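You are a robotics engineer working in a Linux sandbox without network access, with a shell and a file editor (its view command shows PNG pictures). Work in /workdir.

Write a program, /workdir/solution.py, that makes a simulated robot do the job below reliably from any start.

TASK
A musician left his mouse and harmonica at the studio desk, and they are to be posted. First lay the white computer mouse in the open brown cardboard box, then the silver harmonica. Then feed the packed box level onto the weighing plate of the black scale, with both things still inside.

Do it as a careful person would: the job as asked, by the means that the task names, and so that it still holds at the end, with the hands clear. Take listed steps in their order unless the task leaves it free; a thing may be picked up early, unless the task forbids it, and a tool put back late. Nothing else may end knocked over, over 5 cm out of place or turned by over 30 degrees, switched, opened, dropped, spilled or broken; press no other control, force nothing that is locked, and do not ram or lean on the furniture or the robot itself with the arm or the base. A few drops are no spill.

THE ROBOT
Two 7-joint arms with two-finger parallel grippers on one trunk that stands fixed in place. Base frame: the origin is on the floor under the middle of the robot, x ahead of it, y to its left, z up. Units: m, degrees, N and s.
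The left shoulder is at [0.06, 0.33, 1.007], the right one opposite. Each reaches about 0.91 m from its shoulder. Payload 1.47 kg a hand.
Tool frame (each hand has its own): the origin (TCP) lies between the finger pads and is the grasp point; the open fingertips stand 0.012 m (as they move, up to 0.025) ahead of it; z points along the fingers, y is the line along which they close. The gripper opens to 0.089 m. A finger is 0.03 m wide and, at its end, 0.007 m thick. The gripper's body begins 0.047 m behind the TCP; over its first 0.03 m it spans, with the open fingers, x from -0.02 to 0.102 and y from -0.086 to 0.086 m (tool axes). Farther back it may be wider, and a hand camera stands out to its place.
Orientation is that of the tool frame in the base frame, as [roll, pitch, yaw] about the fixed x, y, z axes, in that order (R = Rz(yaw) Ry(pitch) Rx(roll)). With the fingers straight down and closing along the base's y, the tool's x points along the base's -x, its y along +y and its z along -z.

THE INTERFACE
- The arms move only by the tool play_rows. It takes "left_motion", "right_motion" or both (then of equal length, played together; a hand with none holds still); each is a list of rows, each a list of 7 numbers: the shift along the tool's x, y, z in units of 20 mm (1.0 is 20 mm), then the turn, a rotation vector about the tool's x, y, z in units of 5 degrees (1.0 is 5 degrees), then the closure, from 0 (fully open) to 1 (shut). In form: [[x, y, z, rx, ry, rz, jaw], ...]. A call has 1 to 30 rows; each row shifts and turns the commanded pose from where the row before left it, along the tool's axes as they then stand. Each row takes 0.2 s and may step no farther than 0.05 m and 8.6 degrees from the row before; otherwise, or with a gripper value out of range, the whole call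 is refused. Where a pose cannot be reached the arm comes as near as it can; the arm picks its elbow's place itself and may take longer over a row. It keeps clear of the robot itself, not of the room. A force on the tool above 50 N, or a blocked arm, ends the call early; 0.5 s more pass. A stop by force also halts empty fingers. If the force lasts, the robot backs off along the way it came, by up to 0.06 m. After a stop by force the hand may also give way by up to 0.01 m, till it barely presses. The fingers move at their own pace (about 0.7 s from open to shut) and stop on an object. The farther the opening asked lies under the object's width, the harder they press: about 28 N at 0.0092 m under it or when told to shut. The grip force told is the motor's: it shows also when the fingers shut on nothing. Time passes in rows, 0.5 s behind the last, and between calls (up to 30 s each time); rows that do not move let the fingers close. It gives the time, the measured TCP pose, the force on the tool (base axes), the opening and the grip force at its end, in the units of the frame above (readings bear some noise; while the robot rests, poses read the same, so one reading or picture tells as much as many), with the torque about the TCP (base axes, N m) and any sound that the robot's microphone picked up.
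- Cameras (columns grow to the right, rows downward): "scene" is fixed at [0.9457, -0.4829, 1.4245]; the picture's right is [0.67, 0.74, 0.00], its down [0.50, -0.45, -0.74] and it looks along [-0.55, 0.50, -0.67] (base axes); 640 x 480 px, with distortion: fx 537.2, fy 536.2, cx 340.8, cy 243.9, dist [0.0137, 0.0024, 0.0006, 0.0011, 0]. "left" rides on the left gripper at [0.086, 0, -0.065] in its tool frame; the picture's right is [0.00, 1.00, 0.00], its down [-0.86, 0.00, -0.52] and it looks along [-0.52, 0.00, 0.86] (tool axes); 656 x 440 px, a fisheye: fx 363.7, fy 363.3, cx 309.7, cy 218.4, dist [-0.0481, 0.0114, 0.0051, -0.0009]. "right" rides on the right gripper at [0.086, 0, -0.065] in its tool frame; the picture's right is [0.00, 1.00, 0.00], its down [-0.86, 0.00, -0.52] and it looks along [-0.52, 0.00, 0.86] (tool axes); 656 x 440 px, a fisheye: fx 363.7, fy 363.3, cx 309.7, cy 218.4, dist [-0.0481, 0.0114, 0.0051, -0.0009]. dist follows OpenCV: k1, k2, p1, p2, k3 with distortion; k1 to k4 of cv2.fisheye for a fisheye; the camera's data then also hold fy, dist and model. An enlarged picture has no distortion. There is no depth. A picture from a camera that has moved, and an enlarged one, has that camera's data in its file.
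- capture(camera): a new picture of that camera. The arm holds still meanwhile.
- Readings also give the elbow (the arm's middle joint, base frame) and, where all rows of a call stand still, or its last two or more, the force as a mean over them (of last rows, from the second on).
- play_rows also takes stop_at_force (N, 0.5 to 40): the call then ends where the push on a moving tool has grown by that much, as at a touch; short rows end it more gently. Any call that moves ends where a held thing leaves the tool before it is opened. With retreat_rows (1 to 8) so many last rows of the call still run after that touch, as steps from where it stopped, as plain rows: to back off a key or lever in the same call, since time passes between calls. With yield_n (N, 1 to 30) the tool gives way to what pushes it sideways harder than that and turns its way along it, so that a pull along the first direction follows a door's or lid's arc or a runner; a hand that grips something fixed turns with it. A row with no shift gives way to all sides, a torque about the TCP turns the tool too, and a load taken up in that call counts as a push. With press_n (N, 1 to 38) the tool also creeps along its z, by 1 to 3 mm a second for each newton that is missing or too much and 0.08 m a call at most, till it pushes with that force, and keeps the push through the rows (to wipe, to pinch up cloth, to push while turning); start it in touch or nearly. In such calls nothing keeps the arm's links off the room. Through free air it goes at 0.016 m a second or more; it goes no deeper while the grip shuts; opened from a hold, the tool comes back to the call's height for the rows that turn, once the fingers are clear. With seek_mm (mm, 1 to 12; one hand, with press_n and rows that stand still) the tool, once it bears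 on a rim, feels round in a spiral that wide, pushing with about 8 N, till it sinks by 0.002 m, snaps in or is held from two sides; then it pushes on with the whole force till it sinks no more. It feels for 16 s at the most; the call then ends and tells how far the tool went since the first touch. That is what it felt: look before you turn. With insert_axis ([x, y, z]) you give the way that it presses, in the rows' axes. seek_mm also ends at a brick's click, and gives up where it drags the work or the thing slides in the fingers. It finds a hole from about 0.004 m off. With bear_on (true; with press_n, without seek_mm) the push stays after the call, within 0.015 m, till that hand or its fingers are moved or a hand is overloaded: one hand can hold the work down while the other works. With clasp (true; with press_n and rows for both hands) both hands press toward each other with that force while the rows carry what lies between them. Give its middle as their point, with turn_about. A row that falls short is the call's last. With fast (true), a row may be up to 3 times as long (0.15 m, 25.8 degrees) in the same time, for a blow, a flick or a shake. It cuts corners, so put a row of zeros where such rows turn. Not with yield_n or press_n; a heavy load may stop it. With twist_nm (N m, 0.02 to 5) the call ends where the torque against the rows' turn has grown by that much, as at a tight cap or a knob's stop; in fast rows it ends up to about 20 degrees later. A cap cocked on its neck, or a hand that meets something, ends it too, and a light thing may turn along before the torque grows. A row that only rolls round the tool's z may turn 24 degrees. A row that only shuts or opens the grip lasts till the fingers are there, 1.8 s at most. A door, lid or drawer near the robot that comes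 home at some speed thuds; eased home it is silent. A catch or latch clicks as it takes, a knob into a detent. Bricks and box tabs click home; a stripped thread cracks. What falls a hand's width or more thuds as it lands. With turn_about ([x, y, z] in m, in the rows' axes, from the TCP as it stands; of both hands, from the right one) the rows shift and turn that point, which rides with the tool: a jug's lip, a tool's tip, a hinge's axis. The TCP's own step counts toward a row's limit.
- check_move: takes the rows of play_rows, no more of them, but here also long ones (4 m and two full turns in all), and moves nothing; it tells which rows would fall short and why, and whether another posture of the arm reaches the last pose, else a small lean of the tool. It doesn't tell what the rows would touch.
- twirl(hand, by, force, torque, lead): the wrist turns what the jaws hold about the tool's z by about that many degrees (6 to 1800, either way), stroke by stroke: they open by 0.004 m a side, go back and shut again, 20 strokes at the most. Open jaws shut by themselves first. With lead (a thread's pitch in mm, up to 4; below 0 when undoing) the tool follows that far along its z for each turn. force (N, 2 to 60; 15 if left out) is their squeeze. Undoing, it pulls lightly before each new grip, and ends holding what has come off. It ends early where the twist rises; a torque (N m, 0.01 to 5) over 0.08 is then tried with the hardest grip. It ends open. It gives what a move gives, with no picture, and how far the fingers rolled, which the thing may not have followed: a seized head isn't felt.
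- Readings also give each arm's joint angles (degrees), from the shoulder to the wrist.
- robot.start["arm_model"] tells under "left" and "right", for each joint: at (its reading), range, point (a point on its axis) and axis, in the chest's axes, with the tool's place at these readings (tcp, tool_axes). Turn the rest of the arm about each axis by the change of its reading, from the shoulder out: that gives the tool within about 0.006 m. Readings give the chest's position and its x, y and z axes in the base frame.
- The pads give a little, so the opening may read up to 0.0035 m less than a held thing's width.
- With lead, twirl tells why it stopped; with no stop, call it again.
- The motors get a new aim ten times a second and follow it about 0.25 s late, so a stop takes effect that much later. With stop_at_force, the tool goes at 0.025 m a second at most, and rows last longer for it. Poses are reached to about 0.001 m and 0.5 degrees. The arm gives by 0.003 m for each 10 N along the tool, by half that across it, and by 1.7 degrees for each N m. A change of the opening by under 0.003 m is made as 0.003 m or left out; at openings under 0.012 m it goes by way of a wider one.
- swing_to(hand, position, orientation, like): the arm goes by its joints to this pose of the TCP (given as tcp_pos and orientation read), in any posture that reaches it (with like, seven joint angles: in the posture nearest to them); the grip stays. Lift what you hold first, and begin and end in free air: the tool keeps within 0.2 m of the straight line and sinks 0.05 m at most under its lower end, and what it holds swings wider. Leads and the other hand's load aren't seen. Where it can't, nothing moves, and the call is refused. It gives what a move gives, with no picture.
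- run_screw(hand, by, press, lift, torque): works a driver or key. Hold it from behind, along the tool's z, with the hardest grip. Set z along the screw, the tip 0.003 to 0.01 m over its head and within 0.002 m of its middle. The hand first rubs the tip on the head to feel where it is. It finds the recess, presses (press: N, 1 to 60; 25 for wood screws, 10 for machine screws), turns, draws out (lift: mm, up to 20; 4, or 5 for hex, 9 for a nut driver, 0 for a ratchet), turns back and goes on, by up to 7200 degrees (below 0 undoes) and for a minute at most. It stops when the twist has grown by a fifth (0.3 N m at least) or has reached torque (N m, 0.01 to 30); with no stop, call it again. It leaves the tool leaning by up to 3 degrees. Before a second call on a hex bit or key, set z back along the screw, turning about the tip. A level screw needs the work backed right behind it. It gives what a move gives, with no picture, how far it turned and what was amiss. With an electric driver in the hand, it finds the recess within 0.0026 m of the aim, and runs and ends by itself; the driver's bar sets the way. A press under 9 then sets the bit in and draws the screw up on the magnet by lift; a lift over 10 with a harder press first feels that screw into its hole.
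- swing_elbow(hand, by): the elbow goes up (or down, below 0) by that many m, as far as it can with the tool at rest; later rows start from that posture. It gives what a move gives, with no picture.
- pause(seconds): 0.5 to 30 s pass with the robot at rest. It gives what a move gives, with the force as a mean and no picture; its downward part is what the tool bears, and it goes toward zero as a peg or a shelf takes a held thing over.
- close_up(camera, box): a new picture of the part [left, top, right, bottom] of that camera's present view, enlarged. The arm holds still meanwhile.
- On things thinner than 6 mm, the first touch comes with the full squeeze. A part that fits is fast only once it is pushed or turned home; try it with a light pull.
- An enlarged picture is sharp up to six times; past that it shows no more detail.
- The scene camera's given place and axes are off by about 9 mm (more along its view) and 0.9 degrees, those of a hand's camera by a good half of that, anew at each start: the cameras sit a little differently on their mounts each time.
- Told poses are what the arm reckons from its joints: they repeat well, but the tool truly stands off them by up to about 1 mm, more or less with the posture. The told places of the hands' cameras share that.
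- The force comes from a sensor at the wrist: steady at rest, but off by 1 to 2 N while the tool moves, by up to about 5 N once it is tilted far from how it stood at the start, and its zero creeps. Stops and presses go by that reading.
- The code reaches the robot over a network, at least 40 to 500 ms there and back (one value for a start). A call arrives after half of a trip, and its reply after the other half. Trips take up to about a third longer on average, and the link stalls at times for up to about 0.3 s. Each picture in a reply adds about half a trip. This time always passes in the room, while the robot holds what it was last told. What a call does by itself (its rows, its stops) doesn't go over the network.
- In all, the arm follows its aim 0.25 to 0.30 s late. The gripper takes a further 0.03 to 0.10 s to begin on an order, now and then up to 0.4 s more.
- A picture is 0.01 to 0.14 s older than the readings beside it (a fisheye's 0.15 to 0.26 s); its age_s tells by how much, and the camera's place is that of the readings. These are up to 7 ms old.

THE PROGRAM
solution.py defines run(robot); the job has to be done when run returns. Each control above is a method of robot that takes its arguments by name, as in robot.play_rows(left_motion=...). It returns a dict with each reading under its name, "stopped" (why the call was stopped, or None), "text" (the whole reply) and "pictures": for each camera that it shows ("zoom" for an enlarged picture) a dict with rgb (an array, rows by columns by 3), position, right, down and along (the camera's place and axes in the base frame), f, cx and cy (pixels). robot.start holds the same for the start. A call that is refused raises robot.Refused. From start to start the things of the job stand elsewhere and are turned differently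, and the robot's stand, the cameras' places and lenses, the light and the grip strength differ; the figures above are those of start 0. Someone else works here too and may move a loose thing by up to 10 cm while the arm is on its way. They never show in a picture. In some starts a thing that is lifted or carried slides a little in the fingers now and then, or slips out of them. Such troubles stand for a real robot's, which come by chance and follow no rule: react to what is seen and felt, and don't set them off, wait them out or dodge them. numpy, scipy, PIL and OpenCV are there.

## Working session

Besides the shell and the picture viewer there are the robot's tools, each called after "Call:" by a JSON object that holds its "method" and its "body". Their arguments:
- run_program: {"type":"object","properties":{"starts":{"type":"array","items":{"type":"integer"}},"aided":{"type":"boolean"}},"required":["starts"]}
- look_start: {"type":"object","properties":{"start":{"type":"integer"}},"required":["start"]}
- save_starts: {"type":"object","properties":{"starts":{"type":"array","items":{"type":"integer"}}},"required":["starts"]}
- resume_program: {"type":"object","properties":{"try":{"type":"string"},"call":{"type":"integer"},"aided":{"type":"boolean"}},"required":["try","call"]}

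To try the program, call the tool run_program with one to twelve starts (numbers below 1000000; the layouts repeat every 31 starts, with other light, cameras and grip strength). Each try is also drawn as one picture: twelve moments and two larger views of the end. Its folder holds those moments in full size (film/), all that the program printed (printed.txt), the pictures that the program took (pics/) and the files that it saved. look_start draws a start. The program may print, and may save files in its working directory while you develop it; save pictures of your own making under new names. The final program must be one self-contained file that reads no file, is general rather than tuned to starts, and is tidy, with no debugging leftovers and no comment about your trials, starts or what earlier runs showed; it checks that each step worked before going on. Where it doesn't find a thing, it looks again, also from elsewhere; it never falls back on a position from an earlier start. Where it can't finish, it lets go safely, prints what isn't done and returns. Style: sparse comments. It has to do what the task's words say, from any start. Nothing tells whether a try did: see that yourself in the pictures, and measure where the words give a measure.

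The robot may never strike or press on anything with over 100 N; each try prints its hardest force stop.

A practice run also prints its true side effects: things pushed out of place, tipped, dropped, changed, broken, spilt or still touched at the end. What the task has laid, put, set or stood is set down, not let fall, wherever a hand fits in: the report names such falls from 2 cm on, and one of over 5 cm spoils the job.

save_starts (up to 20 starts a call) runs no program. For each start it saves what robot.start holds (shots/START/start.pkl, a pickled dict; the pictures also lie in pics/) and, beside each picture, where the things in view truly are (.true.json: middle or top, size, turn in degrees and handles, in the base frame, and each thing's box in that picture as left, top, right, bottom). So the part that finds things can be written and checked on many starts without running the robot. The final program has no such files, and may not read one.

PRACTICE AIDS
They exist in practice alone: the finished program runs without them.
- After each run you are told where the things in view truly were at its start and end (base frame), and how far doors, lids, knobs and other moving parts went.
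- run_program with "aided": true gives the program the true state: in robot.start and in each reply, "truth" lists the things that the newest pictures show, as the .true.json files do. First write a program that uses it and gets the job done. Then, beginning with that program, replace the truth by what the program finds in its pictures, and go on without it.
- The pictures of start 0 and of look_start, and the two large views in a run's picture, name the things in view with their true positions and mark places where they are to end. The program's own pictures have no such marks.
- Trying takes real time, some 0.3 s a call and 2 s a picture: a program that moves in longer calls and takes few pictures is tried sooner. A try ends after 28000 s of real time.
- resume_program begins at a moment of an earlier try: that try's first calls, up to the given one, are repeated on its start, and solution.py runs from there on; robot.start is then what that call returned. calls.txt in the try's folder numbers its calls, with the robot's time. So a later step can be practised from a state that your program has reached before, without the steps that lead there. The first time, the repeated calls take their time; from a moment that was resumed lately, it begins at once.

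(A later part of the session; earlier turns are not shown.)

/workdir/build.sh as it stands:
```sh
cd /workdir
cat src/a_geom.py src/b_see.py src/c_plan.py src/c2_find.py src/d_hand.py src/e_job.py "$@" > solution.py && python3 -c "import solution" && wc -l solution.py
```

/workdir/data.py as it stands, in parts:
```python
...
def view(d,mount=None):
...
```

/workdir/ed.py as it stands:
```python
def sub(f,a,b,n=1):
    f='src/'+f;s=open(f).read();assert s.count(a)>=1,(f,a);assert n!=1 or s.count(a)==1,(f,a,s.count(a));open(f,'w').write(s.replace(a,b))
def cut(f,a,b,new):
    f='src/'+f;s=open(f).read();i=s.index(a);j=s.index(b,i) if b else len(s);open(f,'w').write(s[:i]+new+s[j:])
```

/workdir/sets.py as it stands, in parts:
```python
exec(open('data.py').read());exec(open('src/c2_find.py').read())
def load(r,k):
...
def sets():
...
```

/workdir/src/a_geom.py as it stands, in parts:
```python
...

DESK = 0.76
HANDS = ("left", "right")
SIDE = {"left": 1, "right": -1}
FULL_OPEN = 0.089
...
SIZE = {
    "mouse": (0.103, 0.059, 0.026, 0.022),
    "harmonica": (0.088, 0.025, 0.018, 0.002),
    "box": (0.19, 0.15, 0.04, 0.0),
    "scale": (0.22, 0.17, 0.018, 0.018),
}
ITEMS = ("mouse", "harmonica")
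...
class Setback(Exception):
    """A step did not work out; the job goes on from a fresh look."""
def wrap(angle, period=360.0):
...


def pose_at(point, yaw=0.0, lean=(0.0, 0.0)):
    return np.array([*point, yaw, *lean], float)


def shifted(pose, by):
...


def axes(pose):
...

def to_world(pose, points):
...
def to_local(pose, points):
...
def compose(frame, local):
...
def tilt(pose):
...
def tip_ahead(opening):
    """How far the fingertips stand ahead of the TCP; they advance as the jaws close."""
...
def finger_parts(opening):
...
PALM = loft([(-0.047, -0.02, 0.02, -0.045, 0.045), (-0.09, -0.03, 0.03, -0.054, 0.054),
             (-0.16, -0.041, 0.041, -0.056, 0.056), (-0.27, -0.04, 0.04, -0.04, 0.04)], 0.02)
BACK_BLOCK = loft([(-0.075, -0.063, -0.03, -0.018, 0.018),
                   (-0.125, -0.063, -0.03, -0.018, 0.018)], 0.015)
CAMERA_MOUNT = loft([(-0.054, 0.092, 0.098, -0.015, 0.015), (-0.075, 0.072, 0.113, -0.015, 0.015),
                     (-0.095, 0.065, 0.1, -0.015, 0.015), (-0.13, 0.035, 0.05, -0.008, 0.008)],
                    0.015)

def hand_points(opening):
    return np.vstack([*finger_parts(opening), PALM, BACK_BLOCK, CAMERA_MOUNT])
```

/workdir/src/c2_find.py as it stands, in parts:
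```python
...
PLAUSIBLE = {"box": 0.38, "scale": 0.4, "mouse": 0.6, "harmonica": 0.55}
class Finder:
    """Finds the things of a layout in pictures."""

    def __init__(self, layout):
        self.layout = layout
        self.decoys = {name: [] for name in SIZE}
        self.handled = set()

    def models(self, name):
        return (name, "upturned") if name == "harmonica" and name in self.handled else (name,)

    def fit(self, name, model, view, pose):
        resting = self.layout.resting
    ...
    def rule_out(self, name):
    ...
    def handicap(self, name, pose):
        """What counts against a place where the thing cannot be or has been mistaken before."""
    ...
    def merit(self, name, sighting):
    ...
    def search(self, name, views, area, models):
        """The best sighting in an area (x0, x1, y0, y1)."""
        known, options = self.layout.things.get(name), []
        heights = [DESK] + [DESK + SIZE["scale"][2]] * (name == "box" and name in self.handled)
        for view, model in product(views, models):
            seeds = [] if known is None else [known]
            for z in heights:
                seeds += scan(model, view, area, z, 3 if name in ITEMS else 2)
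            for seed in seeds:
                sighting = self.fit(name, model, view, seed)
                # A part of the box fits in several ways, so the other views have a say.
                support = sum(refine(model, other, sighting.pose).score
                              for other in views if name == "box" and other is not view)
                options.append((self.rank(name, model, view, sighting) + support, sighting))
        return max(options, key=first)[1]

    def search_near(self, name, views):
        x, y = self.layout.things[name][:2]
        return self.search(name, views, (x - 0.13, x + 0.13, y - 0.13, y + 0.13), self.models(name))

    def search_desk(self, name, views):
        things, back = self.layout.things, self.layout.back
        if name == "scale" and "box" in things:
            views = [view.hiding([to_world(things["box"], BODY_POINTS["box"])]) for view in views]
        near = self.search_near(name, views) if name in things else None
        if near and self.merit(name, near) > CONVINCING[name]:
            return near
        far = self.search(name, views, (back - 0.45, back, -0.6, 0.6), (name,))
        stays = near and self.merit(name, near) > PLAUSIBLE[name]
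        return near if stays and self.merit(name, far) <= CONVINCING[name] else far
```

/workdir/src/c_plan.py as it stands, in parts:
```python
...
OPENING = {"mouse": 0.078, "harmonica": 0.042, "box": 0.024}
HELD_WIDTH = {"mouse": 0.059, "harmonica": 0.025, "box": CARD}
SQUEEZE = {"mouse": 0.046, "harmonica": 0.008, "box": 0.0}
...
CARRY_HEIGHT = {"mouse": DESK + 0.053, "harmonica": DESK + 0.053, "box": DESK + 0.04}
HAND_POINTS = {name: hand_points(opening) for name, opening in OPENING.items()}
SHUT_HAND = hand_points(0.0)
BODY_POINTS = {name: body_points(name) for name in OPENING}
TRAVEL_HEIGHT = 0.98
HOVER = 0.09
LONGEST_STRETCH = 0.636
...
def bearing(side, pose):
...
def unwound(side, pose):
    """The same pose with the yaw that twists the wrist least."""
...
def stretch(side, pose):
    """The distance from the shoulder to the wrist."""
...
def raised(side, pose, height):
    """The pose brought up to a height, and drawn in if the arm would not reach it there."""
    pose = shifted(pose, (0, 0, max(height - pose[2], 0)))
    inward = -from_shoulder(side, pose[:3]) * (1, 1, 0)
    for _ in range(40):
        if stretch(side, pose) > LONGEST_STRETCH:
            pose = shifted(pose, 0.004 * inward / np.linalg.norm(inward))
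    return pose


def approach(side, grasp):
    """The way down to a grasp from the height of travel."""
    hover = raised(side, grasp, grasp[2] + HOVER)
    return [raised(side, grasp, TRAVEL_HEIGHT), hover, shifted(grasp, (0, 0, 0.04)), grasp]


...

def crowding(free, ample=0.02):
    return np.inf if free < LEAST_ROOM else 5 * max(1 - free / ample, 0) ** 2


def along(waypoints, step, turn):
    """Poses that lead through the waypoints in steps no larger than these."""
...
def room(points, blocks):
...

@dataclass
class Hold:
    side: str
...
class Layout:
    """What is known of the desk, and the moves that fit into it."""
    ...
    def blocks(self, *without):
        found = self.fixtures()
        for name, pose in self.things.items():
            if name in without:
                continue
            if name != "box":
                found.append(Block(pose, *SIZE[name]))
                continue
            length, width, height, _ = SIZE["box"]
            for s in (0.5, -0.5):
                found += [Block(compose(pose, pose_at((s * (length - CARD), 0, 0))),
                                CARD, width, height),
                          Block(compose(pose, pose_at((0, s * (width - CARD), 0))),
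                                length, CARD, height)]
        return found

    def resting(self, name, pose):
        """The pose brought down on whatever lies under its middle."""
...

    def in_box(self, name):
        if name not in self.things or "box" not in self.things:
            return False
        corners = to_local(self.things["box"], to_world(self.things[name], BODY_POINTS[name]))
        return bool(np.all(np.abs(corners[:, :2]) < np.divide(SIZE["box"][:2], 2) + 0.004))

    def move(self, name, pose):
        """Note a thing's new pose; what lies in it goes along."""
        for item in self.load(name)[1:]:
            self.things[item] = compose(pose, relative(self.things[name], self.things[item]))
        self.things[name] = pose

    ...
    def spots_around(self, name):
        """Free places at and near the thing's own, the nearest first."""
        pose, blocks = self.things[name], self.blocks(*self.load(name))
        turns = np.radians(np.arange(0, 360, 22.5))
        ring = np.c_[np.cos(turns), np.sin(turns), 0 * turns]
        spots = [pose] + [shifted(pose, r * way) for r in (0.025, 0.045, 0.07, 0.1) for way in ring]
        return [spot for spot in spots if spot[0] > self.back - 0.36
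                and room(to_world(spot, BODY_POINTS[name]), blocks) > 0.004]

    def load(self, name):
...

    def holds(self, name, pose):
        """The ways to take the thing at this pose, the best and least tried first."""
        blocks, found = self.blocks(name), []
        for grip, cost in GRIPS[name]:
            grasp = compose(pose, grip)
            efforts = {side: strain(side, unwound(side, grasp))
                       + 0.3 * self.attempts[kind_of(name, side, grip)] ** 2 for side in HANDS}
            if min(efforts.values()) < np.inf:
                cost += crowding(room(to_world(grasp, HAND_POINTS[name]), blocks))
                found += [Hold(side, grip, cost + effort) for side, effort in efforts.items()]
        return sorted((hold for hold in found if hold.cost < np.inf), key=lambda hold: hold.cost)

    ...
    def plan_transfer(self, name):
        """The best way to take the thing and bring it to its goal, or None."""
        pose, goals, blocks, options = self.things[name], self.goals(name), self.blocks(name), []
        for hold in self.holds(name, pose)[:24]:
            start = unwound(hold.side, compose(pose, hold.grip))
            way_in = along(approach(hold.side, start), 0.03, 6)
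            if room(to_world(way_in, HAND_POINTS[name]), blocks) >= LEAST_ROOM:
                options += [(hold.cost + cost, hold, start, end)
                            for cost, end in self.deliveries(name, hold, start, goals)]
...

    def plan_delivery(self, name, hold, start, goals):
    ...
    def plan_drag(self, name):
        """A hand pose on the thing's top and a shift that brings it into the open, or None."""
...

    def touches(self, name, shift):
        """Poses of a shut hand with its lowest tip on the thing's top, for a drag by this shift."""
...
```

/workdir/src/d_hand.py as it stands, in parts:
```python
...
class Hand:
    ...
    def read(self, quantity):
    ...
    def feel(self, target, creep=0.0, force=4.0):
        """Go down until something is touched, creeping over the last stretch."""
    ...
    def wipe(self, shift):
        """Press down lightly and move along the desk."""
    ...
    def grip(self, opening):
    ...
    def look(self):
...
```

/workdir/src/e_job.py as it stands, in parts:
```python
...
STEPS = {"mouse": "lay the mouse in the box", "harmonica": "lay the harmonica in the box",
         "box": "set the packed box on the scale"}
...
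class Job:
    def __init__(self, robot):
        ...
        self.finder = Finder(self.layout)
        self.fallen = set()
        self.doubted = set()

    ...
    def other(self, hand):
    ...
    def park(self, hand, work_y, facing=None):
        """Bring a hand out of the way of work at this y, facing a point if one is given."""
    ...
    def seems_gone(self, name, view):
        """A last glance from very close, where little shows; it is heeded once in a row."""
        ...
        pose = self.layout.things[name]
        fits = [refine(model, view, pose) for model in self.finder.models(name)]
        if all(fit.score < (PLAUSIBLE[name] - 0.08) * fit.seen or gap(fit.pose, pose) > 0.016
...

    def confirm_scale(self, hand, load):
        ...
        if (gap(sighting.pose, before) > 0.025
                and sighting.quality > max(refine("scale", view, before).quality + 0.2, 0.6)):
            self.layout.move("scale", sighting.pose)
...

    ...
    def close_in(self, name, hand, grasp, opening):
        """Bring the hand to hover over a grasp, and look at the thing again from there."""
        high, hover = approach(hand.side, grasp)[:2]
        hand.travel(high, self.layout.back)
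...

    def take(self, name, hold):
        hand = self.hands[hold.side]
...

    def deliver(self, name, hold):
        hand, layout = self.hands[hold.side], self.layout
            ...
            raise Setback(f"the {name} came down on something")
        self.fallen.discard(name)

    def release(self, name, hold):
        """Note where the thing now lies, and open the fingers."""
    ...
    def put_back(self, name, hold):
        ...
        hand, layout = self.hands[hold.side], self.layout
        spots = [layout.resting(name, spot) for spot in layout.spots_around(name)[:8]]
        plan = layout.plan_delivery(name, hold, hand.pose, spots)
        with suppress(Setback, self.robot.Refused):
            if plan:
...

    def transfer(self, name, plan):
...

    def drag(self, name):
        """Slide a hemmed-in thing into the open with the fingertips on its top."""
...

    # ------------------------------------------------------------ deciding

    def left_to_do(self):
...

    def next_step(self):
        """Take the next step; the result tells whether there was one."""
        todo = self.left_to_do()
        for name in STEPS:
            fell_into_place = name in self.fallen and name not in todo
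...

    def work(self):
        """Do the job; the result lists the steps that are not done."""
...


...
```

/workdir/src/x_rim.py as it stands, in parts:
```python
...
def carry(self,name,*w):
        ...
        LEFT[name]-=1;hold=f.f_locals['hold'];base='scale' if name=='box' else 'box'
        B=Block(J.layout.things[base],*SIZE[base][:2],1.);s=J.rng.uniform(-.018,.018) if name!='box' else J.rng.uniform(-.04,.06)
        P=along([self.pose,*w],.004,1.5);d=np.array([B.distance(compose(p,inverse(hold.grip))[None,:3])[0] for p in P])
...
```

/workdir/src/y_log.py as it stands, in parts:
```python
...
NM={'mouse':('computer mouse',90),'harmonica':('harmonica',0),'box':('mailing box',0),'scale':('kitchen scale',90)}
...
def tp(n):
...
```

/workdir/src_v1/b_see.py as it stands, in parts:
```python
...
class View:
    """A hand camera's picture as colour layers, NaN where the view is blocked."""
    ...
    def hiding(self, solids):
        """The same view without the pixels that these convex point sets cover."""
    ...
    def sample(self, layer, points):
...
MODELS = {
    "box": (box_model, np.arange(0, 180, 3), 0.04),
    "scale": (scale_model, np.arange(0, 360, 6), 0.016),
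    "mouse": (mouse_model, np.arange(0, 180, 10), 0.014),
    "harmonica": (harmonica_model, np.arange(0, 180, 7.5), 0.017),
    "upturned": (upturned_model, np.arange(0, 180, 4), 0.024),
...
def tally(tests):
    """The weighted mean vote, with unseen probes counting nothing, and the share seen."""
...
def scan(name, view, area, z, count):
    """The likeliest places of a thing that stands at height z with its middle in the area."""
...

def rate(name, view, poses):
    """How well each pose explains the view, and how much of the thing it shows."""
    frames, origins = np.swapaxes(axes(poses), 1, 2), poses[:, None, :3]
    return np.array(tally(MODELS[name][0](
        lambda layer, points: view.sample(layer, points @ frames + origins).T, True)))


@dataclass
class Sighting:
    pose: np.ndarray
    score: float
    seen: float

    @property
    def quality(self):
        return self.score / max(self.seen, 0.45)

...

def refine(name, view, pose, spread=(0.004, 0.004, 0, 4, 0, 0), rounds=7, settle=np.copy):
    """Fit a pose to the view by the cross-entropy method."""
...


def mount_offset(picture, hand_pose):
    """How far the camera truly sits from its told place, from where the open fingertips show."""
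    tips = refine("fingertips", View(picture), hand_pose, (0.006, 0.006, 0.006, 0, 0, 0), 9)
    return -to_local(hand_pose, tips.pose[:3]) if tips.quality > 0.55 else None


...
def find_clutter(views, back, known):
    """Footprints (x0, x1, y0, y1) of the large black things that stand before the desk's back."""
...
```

```bash
cd /workdir && rm -rf src_v2 && cp -r src src_v2 && cat > e1.py <<'E'
exec(open('ed.py').read())
# ---- seeing
cut('b_see.py','def rate(name, view, poses):','@dataclass\nclass Sighting','''def rate(name, view, poses):
    """How well each pose explains the view, and how much of the thing it shows."""
    frames, origins = np.swapaxes(axes(poses), 1, 2), poses[:, None, :3]
    if name == "mouse":
        # Its outline is that of a rounded body: the slice through its middle that faces the eye.
        half = np.divide(SIZE[name][:3], 2)
        middles = origins + half[2] * frames[:, 2:]
        eye = unit(np.sum(frames * (view.position - middles), -1) / half)
        across = unit(np.cross(eye, (1, 0, 0)))
        frames = np.stack([np.cross(across, eye), across, eye], 1) * half / half[:, None] @ frames
        origins = middles - half[2] * frames[:, 2:]
    return np.array(tally(MODELS[name][0](
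        lambda layer, points: view.sample(layer, points @ frames + origins).T, True)))


''')
cut('b_see.py','def refine(','def mount_offset','''def refine(name, views, pose, spread=(0.004, 0.004, 0, 4, 0, 0), rounds=7, settle=np.copy):
    """Fit a pose to the views by the cross-entropy method."""
    def rating(poses):
        return np.mean([rate(name, view, poses) for view in views], 0)

    noise = np.random.default_rng(0).standard_normal((rounds, 120, 6))
    shape = np.diag(np.array(spread, float))
    for draws in noise:
        poses = settle(pose + np.vstack([draws, -draws]) @ shape)
        score, seen = rating(poses)
        elite = poses[np.argsort(-score / np.maximum(seen, 0.3))[:24]]
        values, vectors = np.linalg.eigh(0.7 * np.cov((elite - pose).T) + 0.15 * shape.T @ shape)
        pose, shape = elite.mean(0), (vectors * np.sqrt(values.clip(0))).T
    return Sighting(pose, *rating(pose[None])[:, 0])


''')
sub('b_see.py','refine("fingertips", View(picture), hand_pose','refine("fingertips", [View(picture)], hand_pose')
sub('a_geom.py','def pose_at(','''def unit(vectors):
    return vectors / np.linalg.norm(vectors, axis=-1, keepdims=True)


def pose_at(''')
sub('a_geom.py','''def hand_points(opening):
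    return np.vstack([*finger_parts(opening), PALM, BACK_BLOCK, CAMERA_MOUNT])
''','''def hand_points(opening, held_width):
    """Surface points of the open hand, and of its pads where they will close to."""
    pads = finger_parts(held_width)[::2]
    return np.vstack([*finger_parts(opening), *pads, PALM, BACK_BLOCK, CAMERA_MOUNT])
''')
# ---- planning
f='c_plan.py'
sub(f,'''HAND_POINTS = {name: hand_points(opening) for name, opening in OPENING.items()}
SHUT_HAND = hand_points(0.0)''','''HAND_POINTS = {name: hand_points(OPENING[name], HELD_WIDTH[name]) for name in OPENING}
SHUT_HAND = hand_points(0.0, 0.0)''')
sub(f,'TRAVEL_HEIGHT = 0.98','OVER_RIM = DESK + SIZE["box"][2] + 0.007\nTRAVEL_HEIGHT = 0.98')
sub(f,"0.004 * inward / np.linalg.norm(inward))","0.004 * unit(inward))")
cut(f,'def approach(','def crowding','''def approach(side, grasp, thing):
    """The way from the height of travel to a grasp, ending square to the thing's top."""
    up = axes(thing)[:, 2] if tilt(thing) < 45 else np.array([0, 0, 1])
    hover = raised(side, shifted(grasp, HOVER * up), grasp[2] + HOVER)
    return [raised(side, hover, TRAVEL_HEIGHT), hover, shifted(grasp, 0.05 * up), grasp]


def strain(side, pose):
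    reach, twist = stretch(side, pose), abs(pose[3] - bearing(side, pose))
    if reach > LONGEST_STRETCH or twist > 172 or tilt(pose) > 40:
        return np.inf
    return 25 * max(reach - 0.6, 0) + max(twist - 140, 0) / 30 + max(tilt(pose) - 27, 0) / 10


''')
cut(f,'    def in_box(','    def move(','''    def perched(self, name, pose):
        """Whether a small thing is caught on something or stands on edge."""
        return name in ITEMS and pose[2] > self.resting(name, pose)[2] + 0.012

    def in_box(self, name):
        if name not in self.things or "box" not in self.things:
            return False
        corners = to_local(self.things["box"], to_world(self.things[name], BODY_POINTS[name]))
        return bool(np.all(np.abs(corners) < np.multiply(SIZE["box"][:3], (0.5, 0.5, 1.1)) + 0.004))

''')
sub(f,'''        spots = [pose] + [shifted(pose, r * way) for r in (0.025, 0.045, 0.07, 0.1) for way in ring]
        return [spot for spot in spots if spot[0] > self.back - 0.36
                and room(to_world(spot, BODY_POINTS[name]), blocks) > 0.004]
''','''        shifts = [np.zeros(3)] + [r * way for r in (0.025, 0.045, 0.07, 0.1) for way in ring]
        spots = [self.resting(name, shifted(pose, shift)) for shift in shifts]
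        return [spot for spot in spots if spot[0] > self.back - DESK_DEPTH
                and room(to_world(spot, BODY_POINTS[name]), blocks) > 0.004]
''')
sub('a_geom.py','DESK = 0.76\n','DESK = 0.76\nDESK_DEPTH = 0.36\n')
sub(f,'''            if min(efforts.values()) < np.inf:
                cost += crowding(room(to_world(grasp, HAND_POINTS[name]), blocks))
''','''            points = to_world(grasp, HAND_POINTS[name])
            if min(efforts.values()) < np.inf and points[:, 2].min() > DESK:
                cost += crowding(room(points, blocks))
''')
sub(f,'approach(hold.side, start), 0.03, 6)','approach(hold.side, start, pose), 0.03, 6)')
sub(f,'''    def touches(self''','''    def plan_topple(self, name):
        """A hand pose beside a perched thing and a shift that pushes it over, or None."""
        pose, blocks, body = self.things[name], self.blocks(name), BODY_POINTS[name]
        points = to_world(pose, body)
        top = points[points[:, 2] > min(OVER_RIM, points[:, 2].max()) - 0.004]
        x, y, _ = axes(pose)[:, 0]
        heading, options = np.degrees(np.arctan2(y, x)), []
        for sign, side, flip in product((1, -1), HANDS, (0, 180)):
            way, middle = sign * unit(np.array([-y, x, 0])), top.mean(0)
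            start = middle + way * (((top - middle) @ way).min() - 0.022)
            touch = unwound(side, pose_at((*start[:2], OVER_RIM + tip_ahead(0)), heading + flip))
            path = along([touch, shifted(touch, 0.055 * way)], 0.01, 6)
            landing = self.resting(name, pose_at(middle + 0.05 * way, heading))
            cost = (max(strain(side, end) for end in path)
                    + crowding(room(to_world(path, SHUT_HAND), blocks), 0.006)
                    - 200 * min(room(to_world(landing, body), blocks), 0.02)
                    + 100 * max(self.back - DESK_DEPTH - landing[0], 0))
            options.append((cost, side, touch, 0.055 * way))
        cost, *plan = min(options, key=first)
        return plan if cost < np.inf else None

    def touches(self''')
sub(f,'''    def holds(self, name, pose):''','''    def tries(self, name):
        return sum(count for kind, count in self.attempts.items() if kind[0] == name)

    def holds(self, name, pose):''')
# ---- finding
f='c2_find.py'
sub(f,'        self.handled = set()\n','        self.handled = set()\n        self.fallen = set()\n')
sub(f,'''    """Finds the things of a layout in pictures."""''','''    """Finds the things of a layout in pictures.

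    A handled thing has been moved by a hand. It counts as fallen until it is set down by feel.
    """''')
sub(f,'''    def models(self''','''    def note_handled(self, name):
        self.handled.add(name)
        self.fallen.add(name)

    def models(self''')
sub(f,'refine(model, view, ','refine(model, [view], ',3)
sub(f,'refine(model, other, ','refine(model, [other], ')
cut(f,'    def search_near(','    def search_desk','''    def search_perched(self, name, views, area, flat):
        """A sighting free in height and lean, if the views together bear it out, or the flat one."""
        layout = self.layout
        seeds = [seed for view in views[:2] for seed in scan(name, view, area, DESK + 0.022, 2)]
        if name == "mouse":
            seeds += [compose(seed, pose_at((0, 0.013 * sign, 0.01), 0, (75 * sign, 0)))
                      for seed in seeds for sign in (1, -1)]
        fits = [refine(name, views, seed, (0.012, 0.012, 0.012, 10, 25, 25), 12) for seed in seeds]
        best = max(fits, key=lambda fit: fit.score - self.handicap(name, fit.pose))
        support = room(to_world(best.pose, BODY_POINTS[name]), layout.blocks(name))
        if (layout.perched(name, best.pose) and (support < 0.01 or tilt(best.pose) > 60)
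                and best.quality > max(refine(name, views, flat.pose).quality + 0.15, 0.65)):
            return best
        return flat

    def search_near(self, name, views):
        known = self.layout.things[name]
        if len(views) == 1 and self.layout.perched(name, known):
            return refine(name, views, known, (0.005, 0.005, 0, 3, 3, 3))
        area = np.repeat(known[:2], 2) + (-0.13, 0.13, -0.13, 0.13)
        flat = self.search(name, views, area, self.models(name))
        if len(views) > 1 and name in ITEMS and name in self.fallen:
            return self.search_perched(name, views, area, flat)
        return flat

''')
sub(f,'stays = near and self.merit(name, near) > PLAUSIBLE[name]','stays = name in self.handled or near and self.merit(name, near) > PLAUSIBLE[name]')
# ---- job
f='e_job.py'
sub(f,'        self.fallen = set()\n','')
sub(f,'refine(model, view, pose)','refine(model, [view], pose)')
sub(f,'refine("scale", view, before)','refine("scale", [view], before)')
sub(f,'approach(hand.side, grasp)[:2]','approach(hand.side, grasp, self.layout.things[name])[:2]')
cut(f,'    def take(','    def deliver(','''    def opening_for(self, name, grasp):
        """On a second go the fingers open wider where there is room, to allow for a poor look."""
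        for spare in (0.024, 0.012):
            opening = min(OPENING[name] + spare, FULL_OPEN - 0.003)
            points = to_world(grasp, hand_points(opening, HELD_WIDTH[name])[:, :])
            if self.layout.tries(name) > 1 and room(points, self.layout.blocks(name)) > 0.008:
                return opening
        return OPENING[name]

    def take(self, name, hold):
        hand, layout = self.hands[hold.side], self.layout
        planned = unwound(hand.side, compose(layout.things[name], hold.grip))
        opening = self.opening_for(name, planned)
        grasp = compose(self.close_in(name, hand, planned, opening), hold.grip)
        grasp[3] = planned[3] + wrap(grasp[3] - planned[3])
        if room(to_world(grasp, hand_points(opening, HELD_WIDTH[name])), layout.blocks(name)) < 0:
            raise Setback(f"there is no room for the fingers at the {name}")
        hand.move(approach(hand.side, grasp, layout.things[name])[2], slack=0.01)
        if hand.feel(grasp) and hand.pose[2] > grasp[2] + 0.005:
            raise Setback(f"the fingers met something on the way to the {name}")
        if self.seems_gone(name, hand.look()):
            raise Setback(f"the {name} does not seem to be between the fingers")
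        hand.grip(SQUEEZE[name])
        if not hand.holds(name):
            hand.grip(opening)
            self.finder.rule_out(name)
            raise Setback(f"the fingers missed the {name}")
        self.finder.note_handled(name)

''')
sub(f,"[name])[:, :])","[name]))")
sub(f,'        self.fallen.discard(name)\n\n    def release','        self.finder.fallen.discard(name)\n\n    def release')
sub(f,'''        spots = [layout.resting(name, spot) for spot in layout.spots_around(name)[:8]]
        plan = layout.plan_delivery(name, hold, hand.pose, spots)
''','''        plan = layout.plan_delivery(name, hold, hand.pose, layout.spots_around(name)[:8])
''')
cut(f,'    def drag(','    # ------------------------------------------------------------ deciding','''    def nudge(self, name):
        """With the fingertips, push a perched thing over or slide a hemmed-in one into the open."""
        layout, before = self.layout, self.layout.things[name]
        perched = layout.perched(name, before)
        plan = layout.plan_topple(name) if perched else layout.plan_drag(name)
        if plan is None:
            raise Setback(f"there is no way to get at the {name}")
        side, touch, shift = plan
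        hand = self.hands[side]
        self.park(self.other(hand), touch[1])
        touch = shifted(touch, self.close_in(name, hand, touch, 0.04)[:3] - before[:3])
        hand.grip(0.0)
        hand.move(shifted(touch, (0, 0, 0.03)), slack=0.01)
        if perched:
            if hand.feel(touch):
                raise Setback(f"the fingers met something beside the {name}")
            hand.feel(shifted(touch, shift))
        elif hand.feel(shifted(touch, (0, 0, -0.008)), creep=0.02, force=3.0):
            hand.wipe(shift)
        else:
            raise Setback(f"the fingers missed the {name}")
        self.finder.note_handled(name)
        layout.things[name] = shifted(layout.things[name], shift)

''')
cut(f,'        todo = self.left_to_do()\n        for name in STEPS','    def work(','''        todo, layout = self.left_to_do(), self.layout
        for name in STEPS:
            # What fell into its place is set down once more, properly, if the fingers fit.
            wanted = name in todo or name in self.finder.fallen and layout.tries(name) < 3
            plan = layout.plan_transfer(name) if wanted else None
            if plan:
                self.transfer(name, plan)
            elif name not in todo:
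                self.finder.fallen.discard(name)
                continue
            elif name in ITEMS:
                self.nudge(name)
            else:
                raise Setback("there is no room to carry the box")
            return True
        return False

''')
E
python3 e1.py && sh build.sh && cat > t22.py <<'E'
__name__='x';exec(open('sets.py').read())
NV=int(sys.argv[1])
for r,name,ks,back,p in sets():
    if 'start35' in r or len(sys.argv)>2 and sys.argv[2] not in r: continue
    ds=[load(r,k) for k in ks[:NV]];vs=[view(d) for d in ds]
    T=ds[-1]['truth'];t=T[NM[name][0]];c=np.array(t['centre'])
    L=Layout();L.back=back;L.things['box']=tp(T,'box');L.things['scale']=tp(T,'scale');L.things[name]=pose_at((*(c[:2]+[.02,.03]),DESK),0) if p is None else p
    L.clutter=find_clutter(vs,back,{k:L.things[k] for k in ('box','scale')})
    F=Finder(L);F.note_handled(name);t0=time.time()
    if name=='harmonica': L.things['mouse']=tp(T,'mouse');L.things['mouse']=F.search_near('mouse',vs).pose
    b=F.search_near(name,vs);L.things[name]=b.pose;per=L.perched(name,b.pose)
    plan=L.plan_transfer(name) if per else None;s=''
    if per: s='grasp %s %s'%(plan.hold.side,compose(b.pose,plan.hold.grip)[3:].round()) if plan else 'topple %s'%([np.round(x,2) if i else x for i,x in enumerate(L.plan_topple(name) or [])])
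    if per or t['tilt']%180>6 and t['tilt']<170 or c[2]>.79: print('%-12s %s z%.3f tilt%3d | q%.2f err %s tilt%3.0f in%d %s'%(r[5:],name[0],c[2],t['tilt'],b.quality,np.int32((to_world(b.pose,(0,0,SIZE[name][2]/2))-c)*1e3),tilt(b.pose),L.in_box(name),s),flush=True)
E
python3 t22.py 2 > o2.txt 2>&1 & python3 t22.py 6 > o6.txt 2>&1; wait; cat o2.txt; echo; cut -c1-90 o6.txt
```

```text
1337 solution.py
013_start0   h z0.772 tilt 90 | q0.65 err [ 5  2 -2] tilt  0 in0 
013_start1   m z0.813 tilt  0 | q0.99 err [-3 -3  4] tilt 11 in0 grasp left [317.   3. -10.]
013_start1   h z0.794 tilt 32 | q0.95 err [-3 -2  4] tilt 29 in0 grasp left [303. -12. -11.]
013_start14  m z0.795 tilt 34 | q0.99 err [-1 -2  0] tilt 27 in0 grasp left [ 81. -27.   3.]
013_start18  m z0.792 tilt 29 | q0.98 err [-2  0 -1] tilt 25 in0 grasp left [ 83. -24.  -6.]
013_start2   h z0.805 tilt  9 | q0.63 err [ 12   3 -32] tilt  0 in0 
013_start29  h z0.772 tilt 90 | q0.79 err [-8  8 -2] tilt  0 in0 
013_start4   m z0.792 tilt 28 | q0.99 err [0 0 0] tilt 20 in0 grasp left [243. -18.   8.]
013_start7   h z0.793 tilt 29 | q0.90 err [-1 -2 -1] tilt 22 in0 topple ['left', array([ 0.43, -0.07,  0.83, 43.61,  0.  ,  0.  ]), array([ 0.04, -0.04, -0.  ])]
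012_start37  m z0.790 tilt 77 | q0.95 err [-4 -2 13] tilt 61 in0 topple ['left', array([ 0.51,  0.06,  0.83, -0.83,  0.  ,  0.  ]), array([0.  , 0.05, 0.  ])]
012_start38  m z0.789 tilt 90 | q0.79 err [-5  0 14] tilt103 in0 topple ['left', array([ 0.45,  0.1 ,  0.83, 34.95,  0.  ,  0.  ]), array([-0.03,  0.05,  0.  ])]
012_start39  m z0.813 tilt  0 | q0.99 err [ 0 -4  2] tilt  7 in0 grasp left [ 51. -11.   1.]
012_start40  m z0.797 tilt 31 | q0.93 err [-1  0  5] tilt 26 in0 grasp left [221. -21.  17.]
012_start33  h z0.793 tilt 30 | q0.81 err [-1  3  1] tilt 25 in0 grasp right [157. -12. -22.]

013_start0   h z0.772 tilt 90 | q0.65 err [ 5  2 -2] tilt  0 in0 
013_start1   m z0.813 tilt  0 | q0.98 err [-3 -2  2] tilt  6 in0 grasp right [318.  10.   
013_start1   h z0.794 tilt 32 | q0.88 err [-1 -2  1] tilt 29 in0 grasp left [300. -15.  -8
013_start14  m z0.795 tilt 34 | q0.97 err [-1 -1  0] tilt 29 in0 grasp left [ 78. -29.   3
013_start18  m z0.792 tilt 29 | q0.97 err [-1  0  0] tilt 24 in0 grasp left [ 83. -23.  -5
013_start2   h z0.805 tilt  8 | q0.62 err [ 18   0 -32] tilt  0 in0 
013_start29  h z0.772 tilt 90 | q0.89 err [ 1  2 -2] tilt  0 in0 
013_start4   m z0.792 tilt 28 | q0.98 err [0 0 3] tilt 21 in0 grasp left [ 61. -18.  10.]
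013_start7   h z0.793 tilt 29 | q0.82 err [-1 -1  0] tilt 24 in0 topple ['left', array([ 0
012_start37  m z0.790 tilt 77 | q0.86 err [-4 -1 11] tilt 67 in0 topple ['left', array([ 0
012_start38  m z0.789 tilt 90 | q0.72 err [-4  1 13] tilt102 in0 topple ['left', array([ 0
012_start39  m z0.813 tilt  0 | q0.99 err [ 0 -4  2] tilt  7 in0 grasp left [ 51. -11.   1
012_start40  m z0.797 tilt 31 | q0.93 err [-1  0  5] tilt 26 in0 grasp left [221. -21.  17
012_start33  h z0.793 tilt 30 | q0.81 err [-1  3  1] tilt 25 in0 grasp right [157. -12. -2
```

```bash
cd /workdir && cat > t23.py <<'E'
__name__='x';exec(open('sets.py').read())
for r,name,ks,back,p in sets():
  if name!='harmonica' or not any(r.endswith('start%d'%k) for k in (2,1,0)): continue
  for NV in (2,3,4,6):
    ds=[load(r,k) for k in ks[:NV]];vs=[view(d) for d in ds]
    T=ds[-1]['truth'];t=T[NM[name][0]];c=np.array(t['centre'])
    L=Layout();L.back=back;L.things['box']=tp(T,'box');L.things['scale']=tp(T,'scale');L.things[name]=p
    F=Finder(L);F.note_handled(name);F.note_handled('mouse')
    L.things['mouse']=tp(T,'mouse');m=F.search_near('mouse',vs);L.things['mouse']=m.pose
    for hide in (0,1):
        ws=[v.hiding([to_world(m.pose,BODY_POINTS['mouse']*(.9,.85,1))]) if hide else v for v in vs]
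        area=np.repeat(p[:2], 2) + (-0.13, 0.13, -0.13, 0.13)
        fl=F.search(name,ws,area,F.models(name))
        seeds = [seed for view in ws[:2] for seed in scan(name, view, area, DESK + 0.022, 2)]
        b=max([refine(name, ws, seed, (0.012, 0.012, 0.012, 10, 25, 25), 12) for seed in seeds],key=lambda s:s.score)
        print(r[5:],NV,hide,'mouse q%.2f flat q%.2f joint %.2f | free q%.2f seen%.2f'%(m.quality,fl.quality,refine(name,ws,fl.pose).quality,b.quality,b.seen),np.int32((to_world(b.pose,(0,0,.009))-c)*1e3),'yaw%.0f tilt%.0f'%(wrap(b.pose[3]-t['yaw'],180),tilt(b.pose)))
E
python3 t23.py
```

```text
013_start0 2 0 mouse q0.98 flat q0.65 joint 0.35 | free q0.58 seen1.00 [ 11 134  -1] yaw-46 tilt19
013_start0 2 1 mouse q0.98 flat q0.65 joint 0.35 | free q0.49 seen1.00 [ 4 -1  0] yaw-9 tilt31
013_start0 3 0 mouse q0.99 flat q0.65 joint 0.35 | free q0.58 seen1.00 [ -4 131   0] yaw56 tilt18
013_start0 3 1 mouse q0.99 flat q0.65 joint 0.35 | free q0.56 seen1.00 [ 2 -2  5] yaw-5 tilt37
013_start0 4 0 mouse q0.98 flat q0.65 joint 0.28 | free q0.58 seen1.00 [ -3 131   0] yaw56 tilt19
013_start0 4 1 mouse q0.98 flat q0.65 joint 0.28 | free q0.47 seen1.00 [ 4  8 -1] yaw3 tilt48
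013_start0 6 0 mouse q0.98 flat q0.65 joint 0.18 | free q0.55 seen1.00 [ -6 131  -1] yaw-47 tilt12
013_start0 6 1 mouse q0.98 flat q0.65 joint 0.18 | free q0.34 seen1.00 [3 0 3] yaw-4 tilt21
013_start1 2 0 mouse q0.99 flat q0.98 joint 0.44 | free q0.95 seen1.00 [-3 -2  4] yaw4 tilt29
013_start1 2 1 mouse q0.99 flat q0.98 joint 0.64 | free q0.97 seen0.86 [-2 -2  5] yaw3 tilt28
013_start1 3 0 mouse q0.99 flat q0.98 joint 0.46 | free q0.94 seen1.00 [-1 -1  3] yaw1 tilt28
013_start1 3 1 mouse q0.99 flat q0.98 joint 0.55 | free q0.97 seen0.90 [-1 -1  4] yaw1 tilt28
013_start1 4 0 mouse q0.99 flat q0.98 joint 0.33 | free q0.92 seen1.00 [-2 -1  4] yaw1 tilt28
013_start1 4 1 mouse q0.99 flat q0.98 joint 0.42 | free q0.97 seen0.85 [-1 -1  4] yaw1 tilt28
013_start1 6 0 mouse q0.96 flat q0.98 joint 0.24 | free q0.88 seen0.87 [-1 -2  1] yaw1 tilt29
013_start1 6 1 mouse q0.96 flat q0.98 joint 0.30 | free q0.92 seen0.73 [-1 -1  0] yaw1 tilt28
013_start2 2 0 mouse q0.87 flat q0.63 joint 0.36 | free q0.63 seen1.00 [  9   5 -18] yaw-51 tilt23
013_start2 2 1 mouse q0.87 flat q0.65 joint -0.04 | free q0.68 seen0.32 [ 9 -6 -1] yaw2 tilt9
013_start2 3 0 mouse q0.87 flat q0.62 joint 0.37 | free q0.55 seen1.00 [-18  -1 -21] yaw-37 tilt24
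013_start2 3 1 mouse q0.87 flat q0.65 joint -0.01 | free q0.54 seen0.34 [ 32 -10 -28] yaw-19 tilt59
013_start2 4 0 mouse q0.88 flat q0.62 joint 0.33 | free q0.56 seen1.00 [-23   0 -35] yaw82 tilt19
013_start2 4 1 mouse q0.88 flat q0.65 joint -0.03 | free q0.45 seen0.31 [ 13 -14 -10] yaw8 tilt24
013_start2 6 0 mouse q0.88 flat q0.62 joint 0.13 | free q0.46 seen1.00 [-20   0 -36] yaw82 tilt18
013_start2 6 1 mouse q0.88 flat q0.65 joint -0.10 | free q0.44 seen0.27 [ 6 -2  1] yaw-2 tilt6
```

```bash
cd /workdir && python3 - <<'E'
s=open('src/x_rim.py').read()
s=s.replace("s=J.rng.uniform(-.018,.018) if name!='box' else J.rng.uniform(-.04,.06)","s=J.rng.uniform(-.02,.03) if name=='mouse' else J.rng.uniform(-.045,.02) if name!='box' else J.rng.uniform(-.05,.1)")
open('src/x_rim.py','w').write(s)
E
sh build.sh src/y_log.py src/x_rim.py
cat > res.py <<'E'
import sys,glob,re
for r in sorted(glob.glob('runs/%s_*'%sys.argv[1])):
    T=[l.strip()[8:] for l in open(r+'/moves.txt') if 'TRUTH' in l];print(r,len(T));p=None
    for t in T:
        t=eval(t);s=' | '.join('%s %.3f %.3f %.3f %d t%d'%(k,*t[k][0],t[k][1],t[k][2]) for k in ('com','har','mai'))
        if s!=p: print('  ',s)
        p=s
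E
```

```text
1403 solution.py
```

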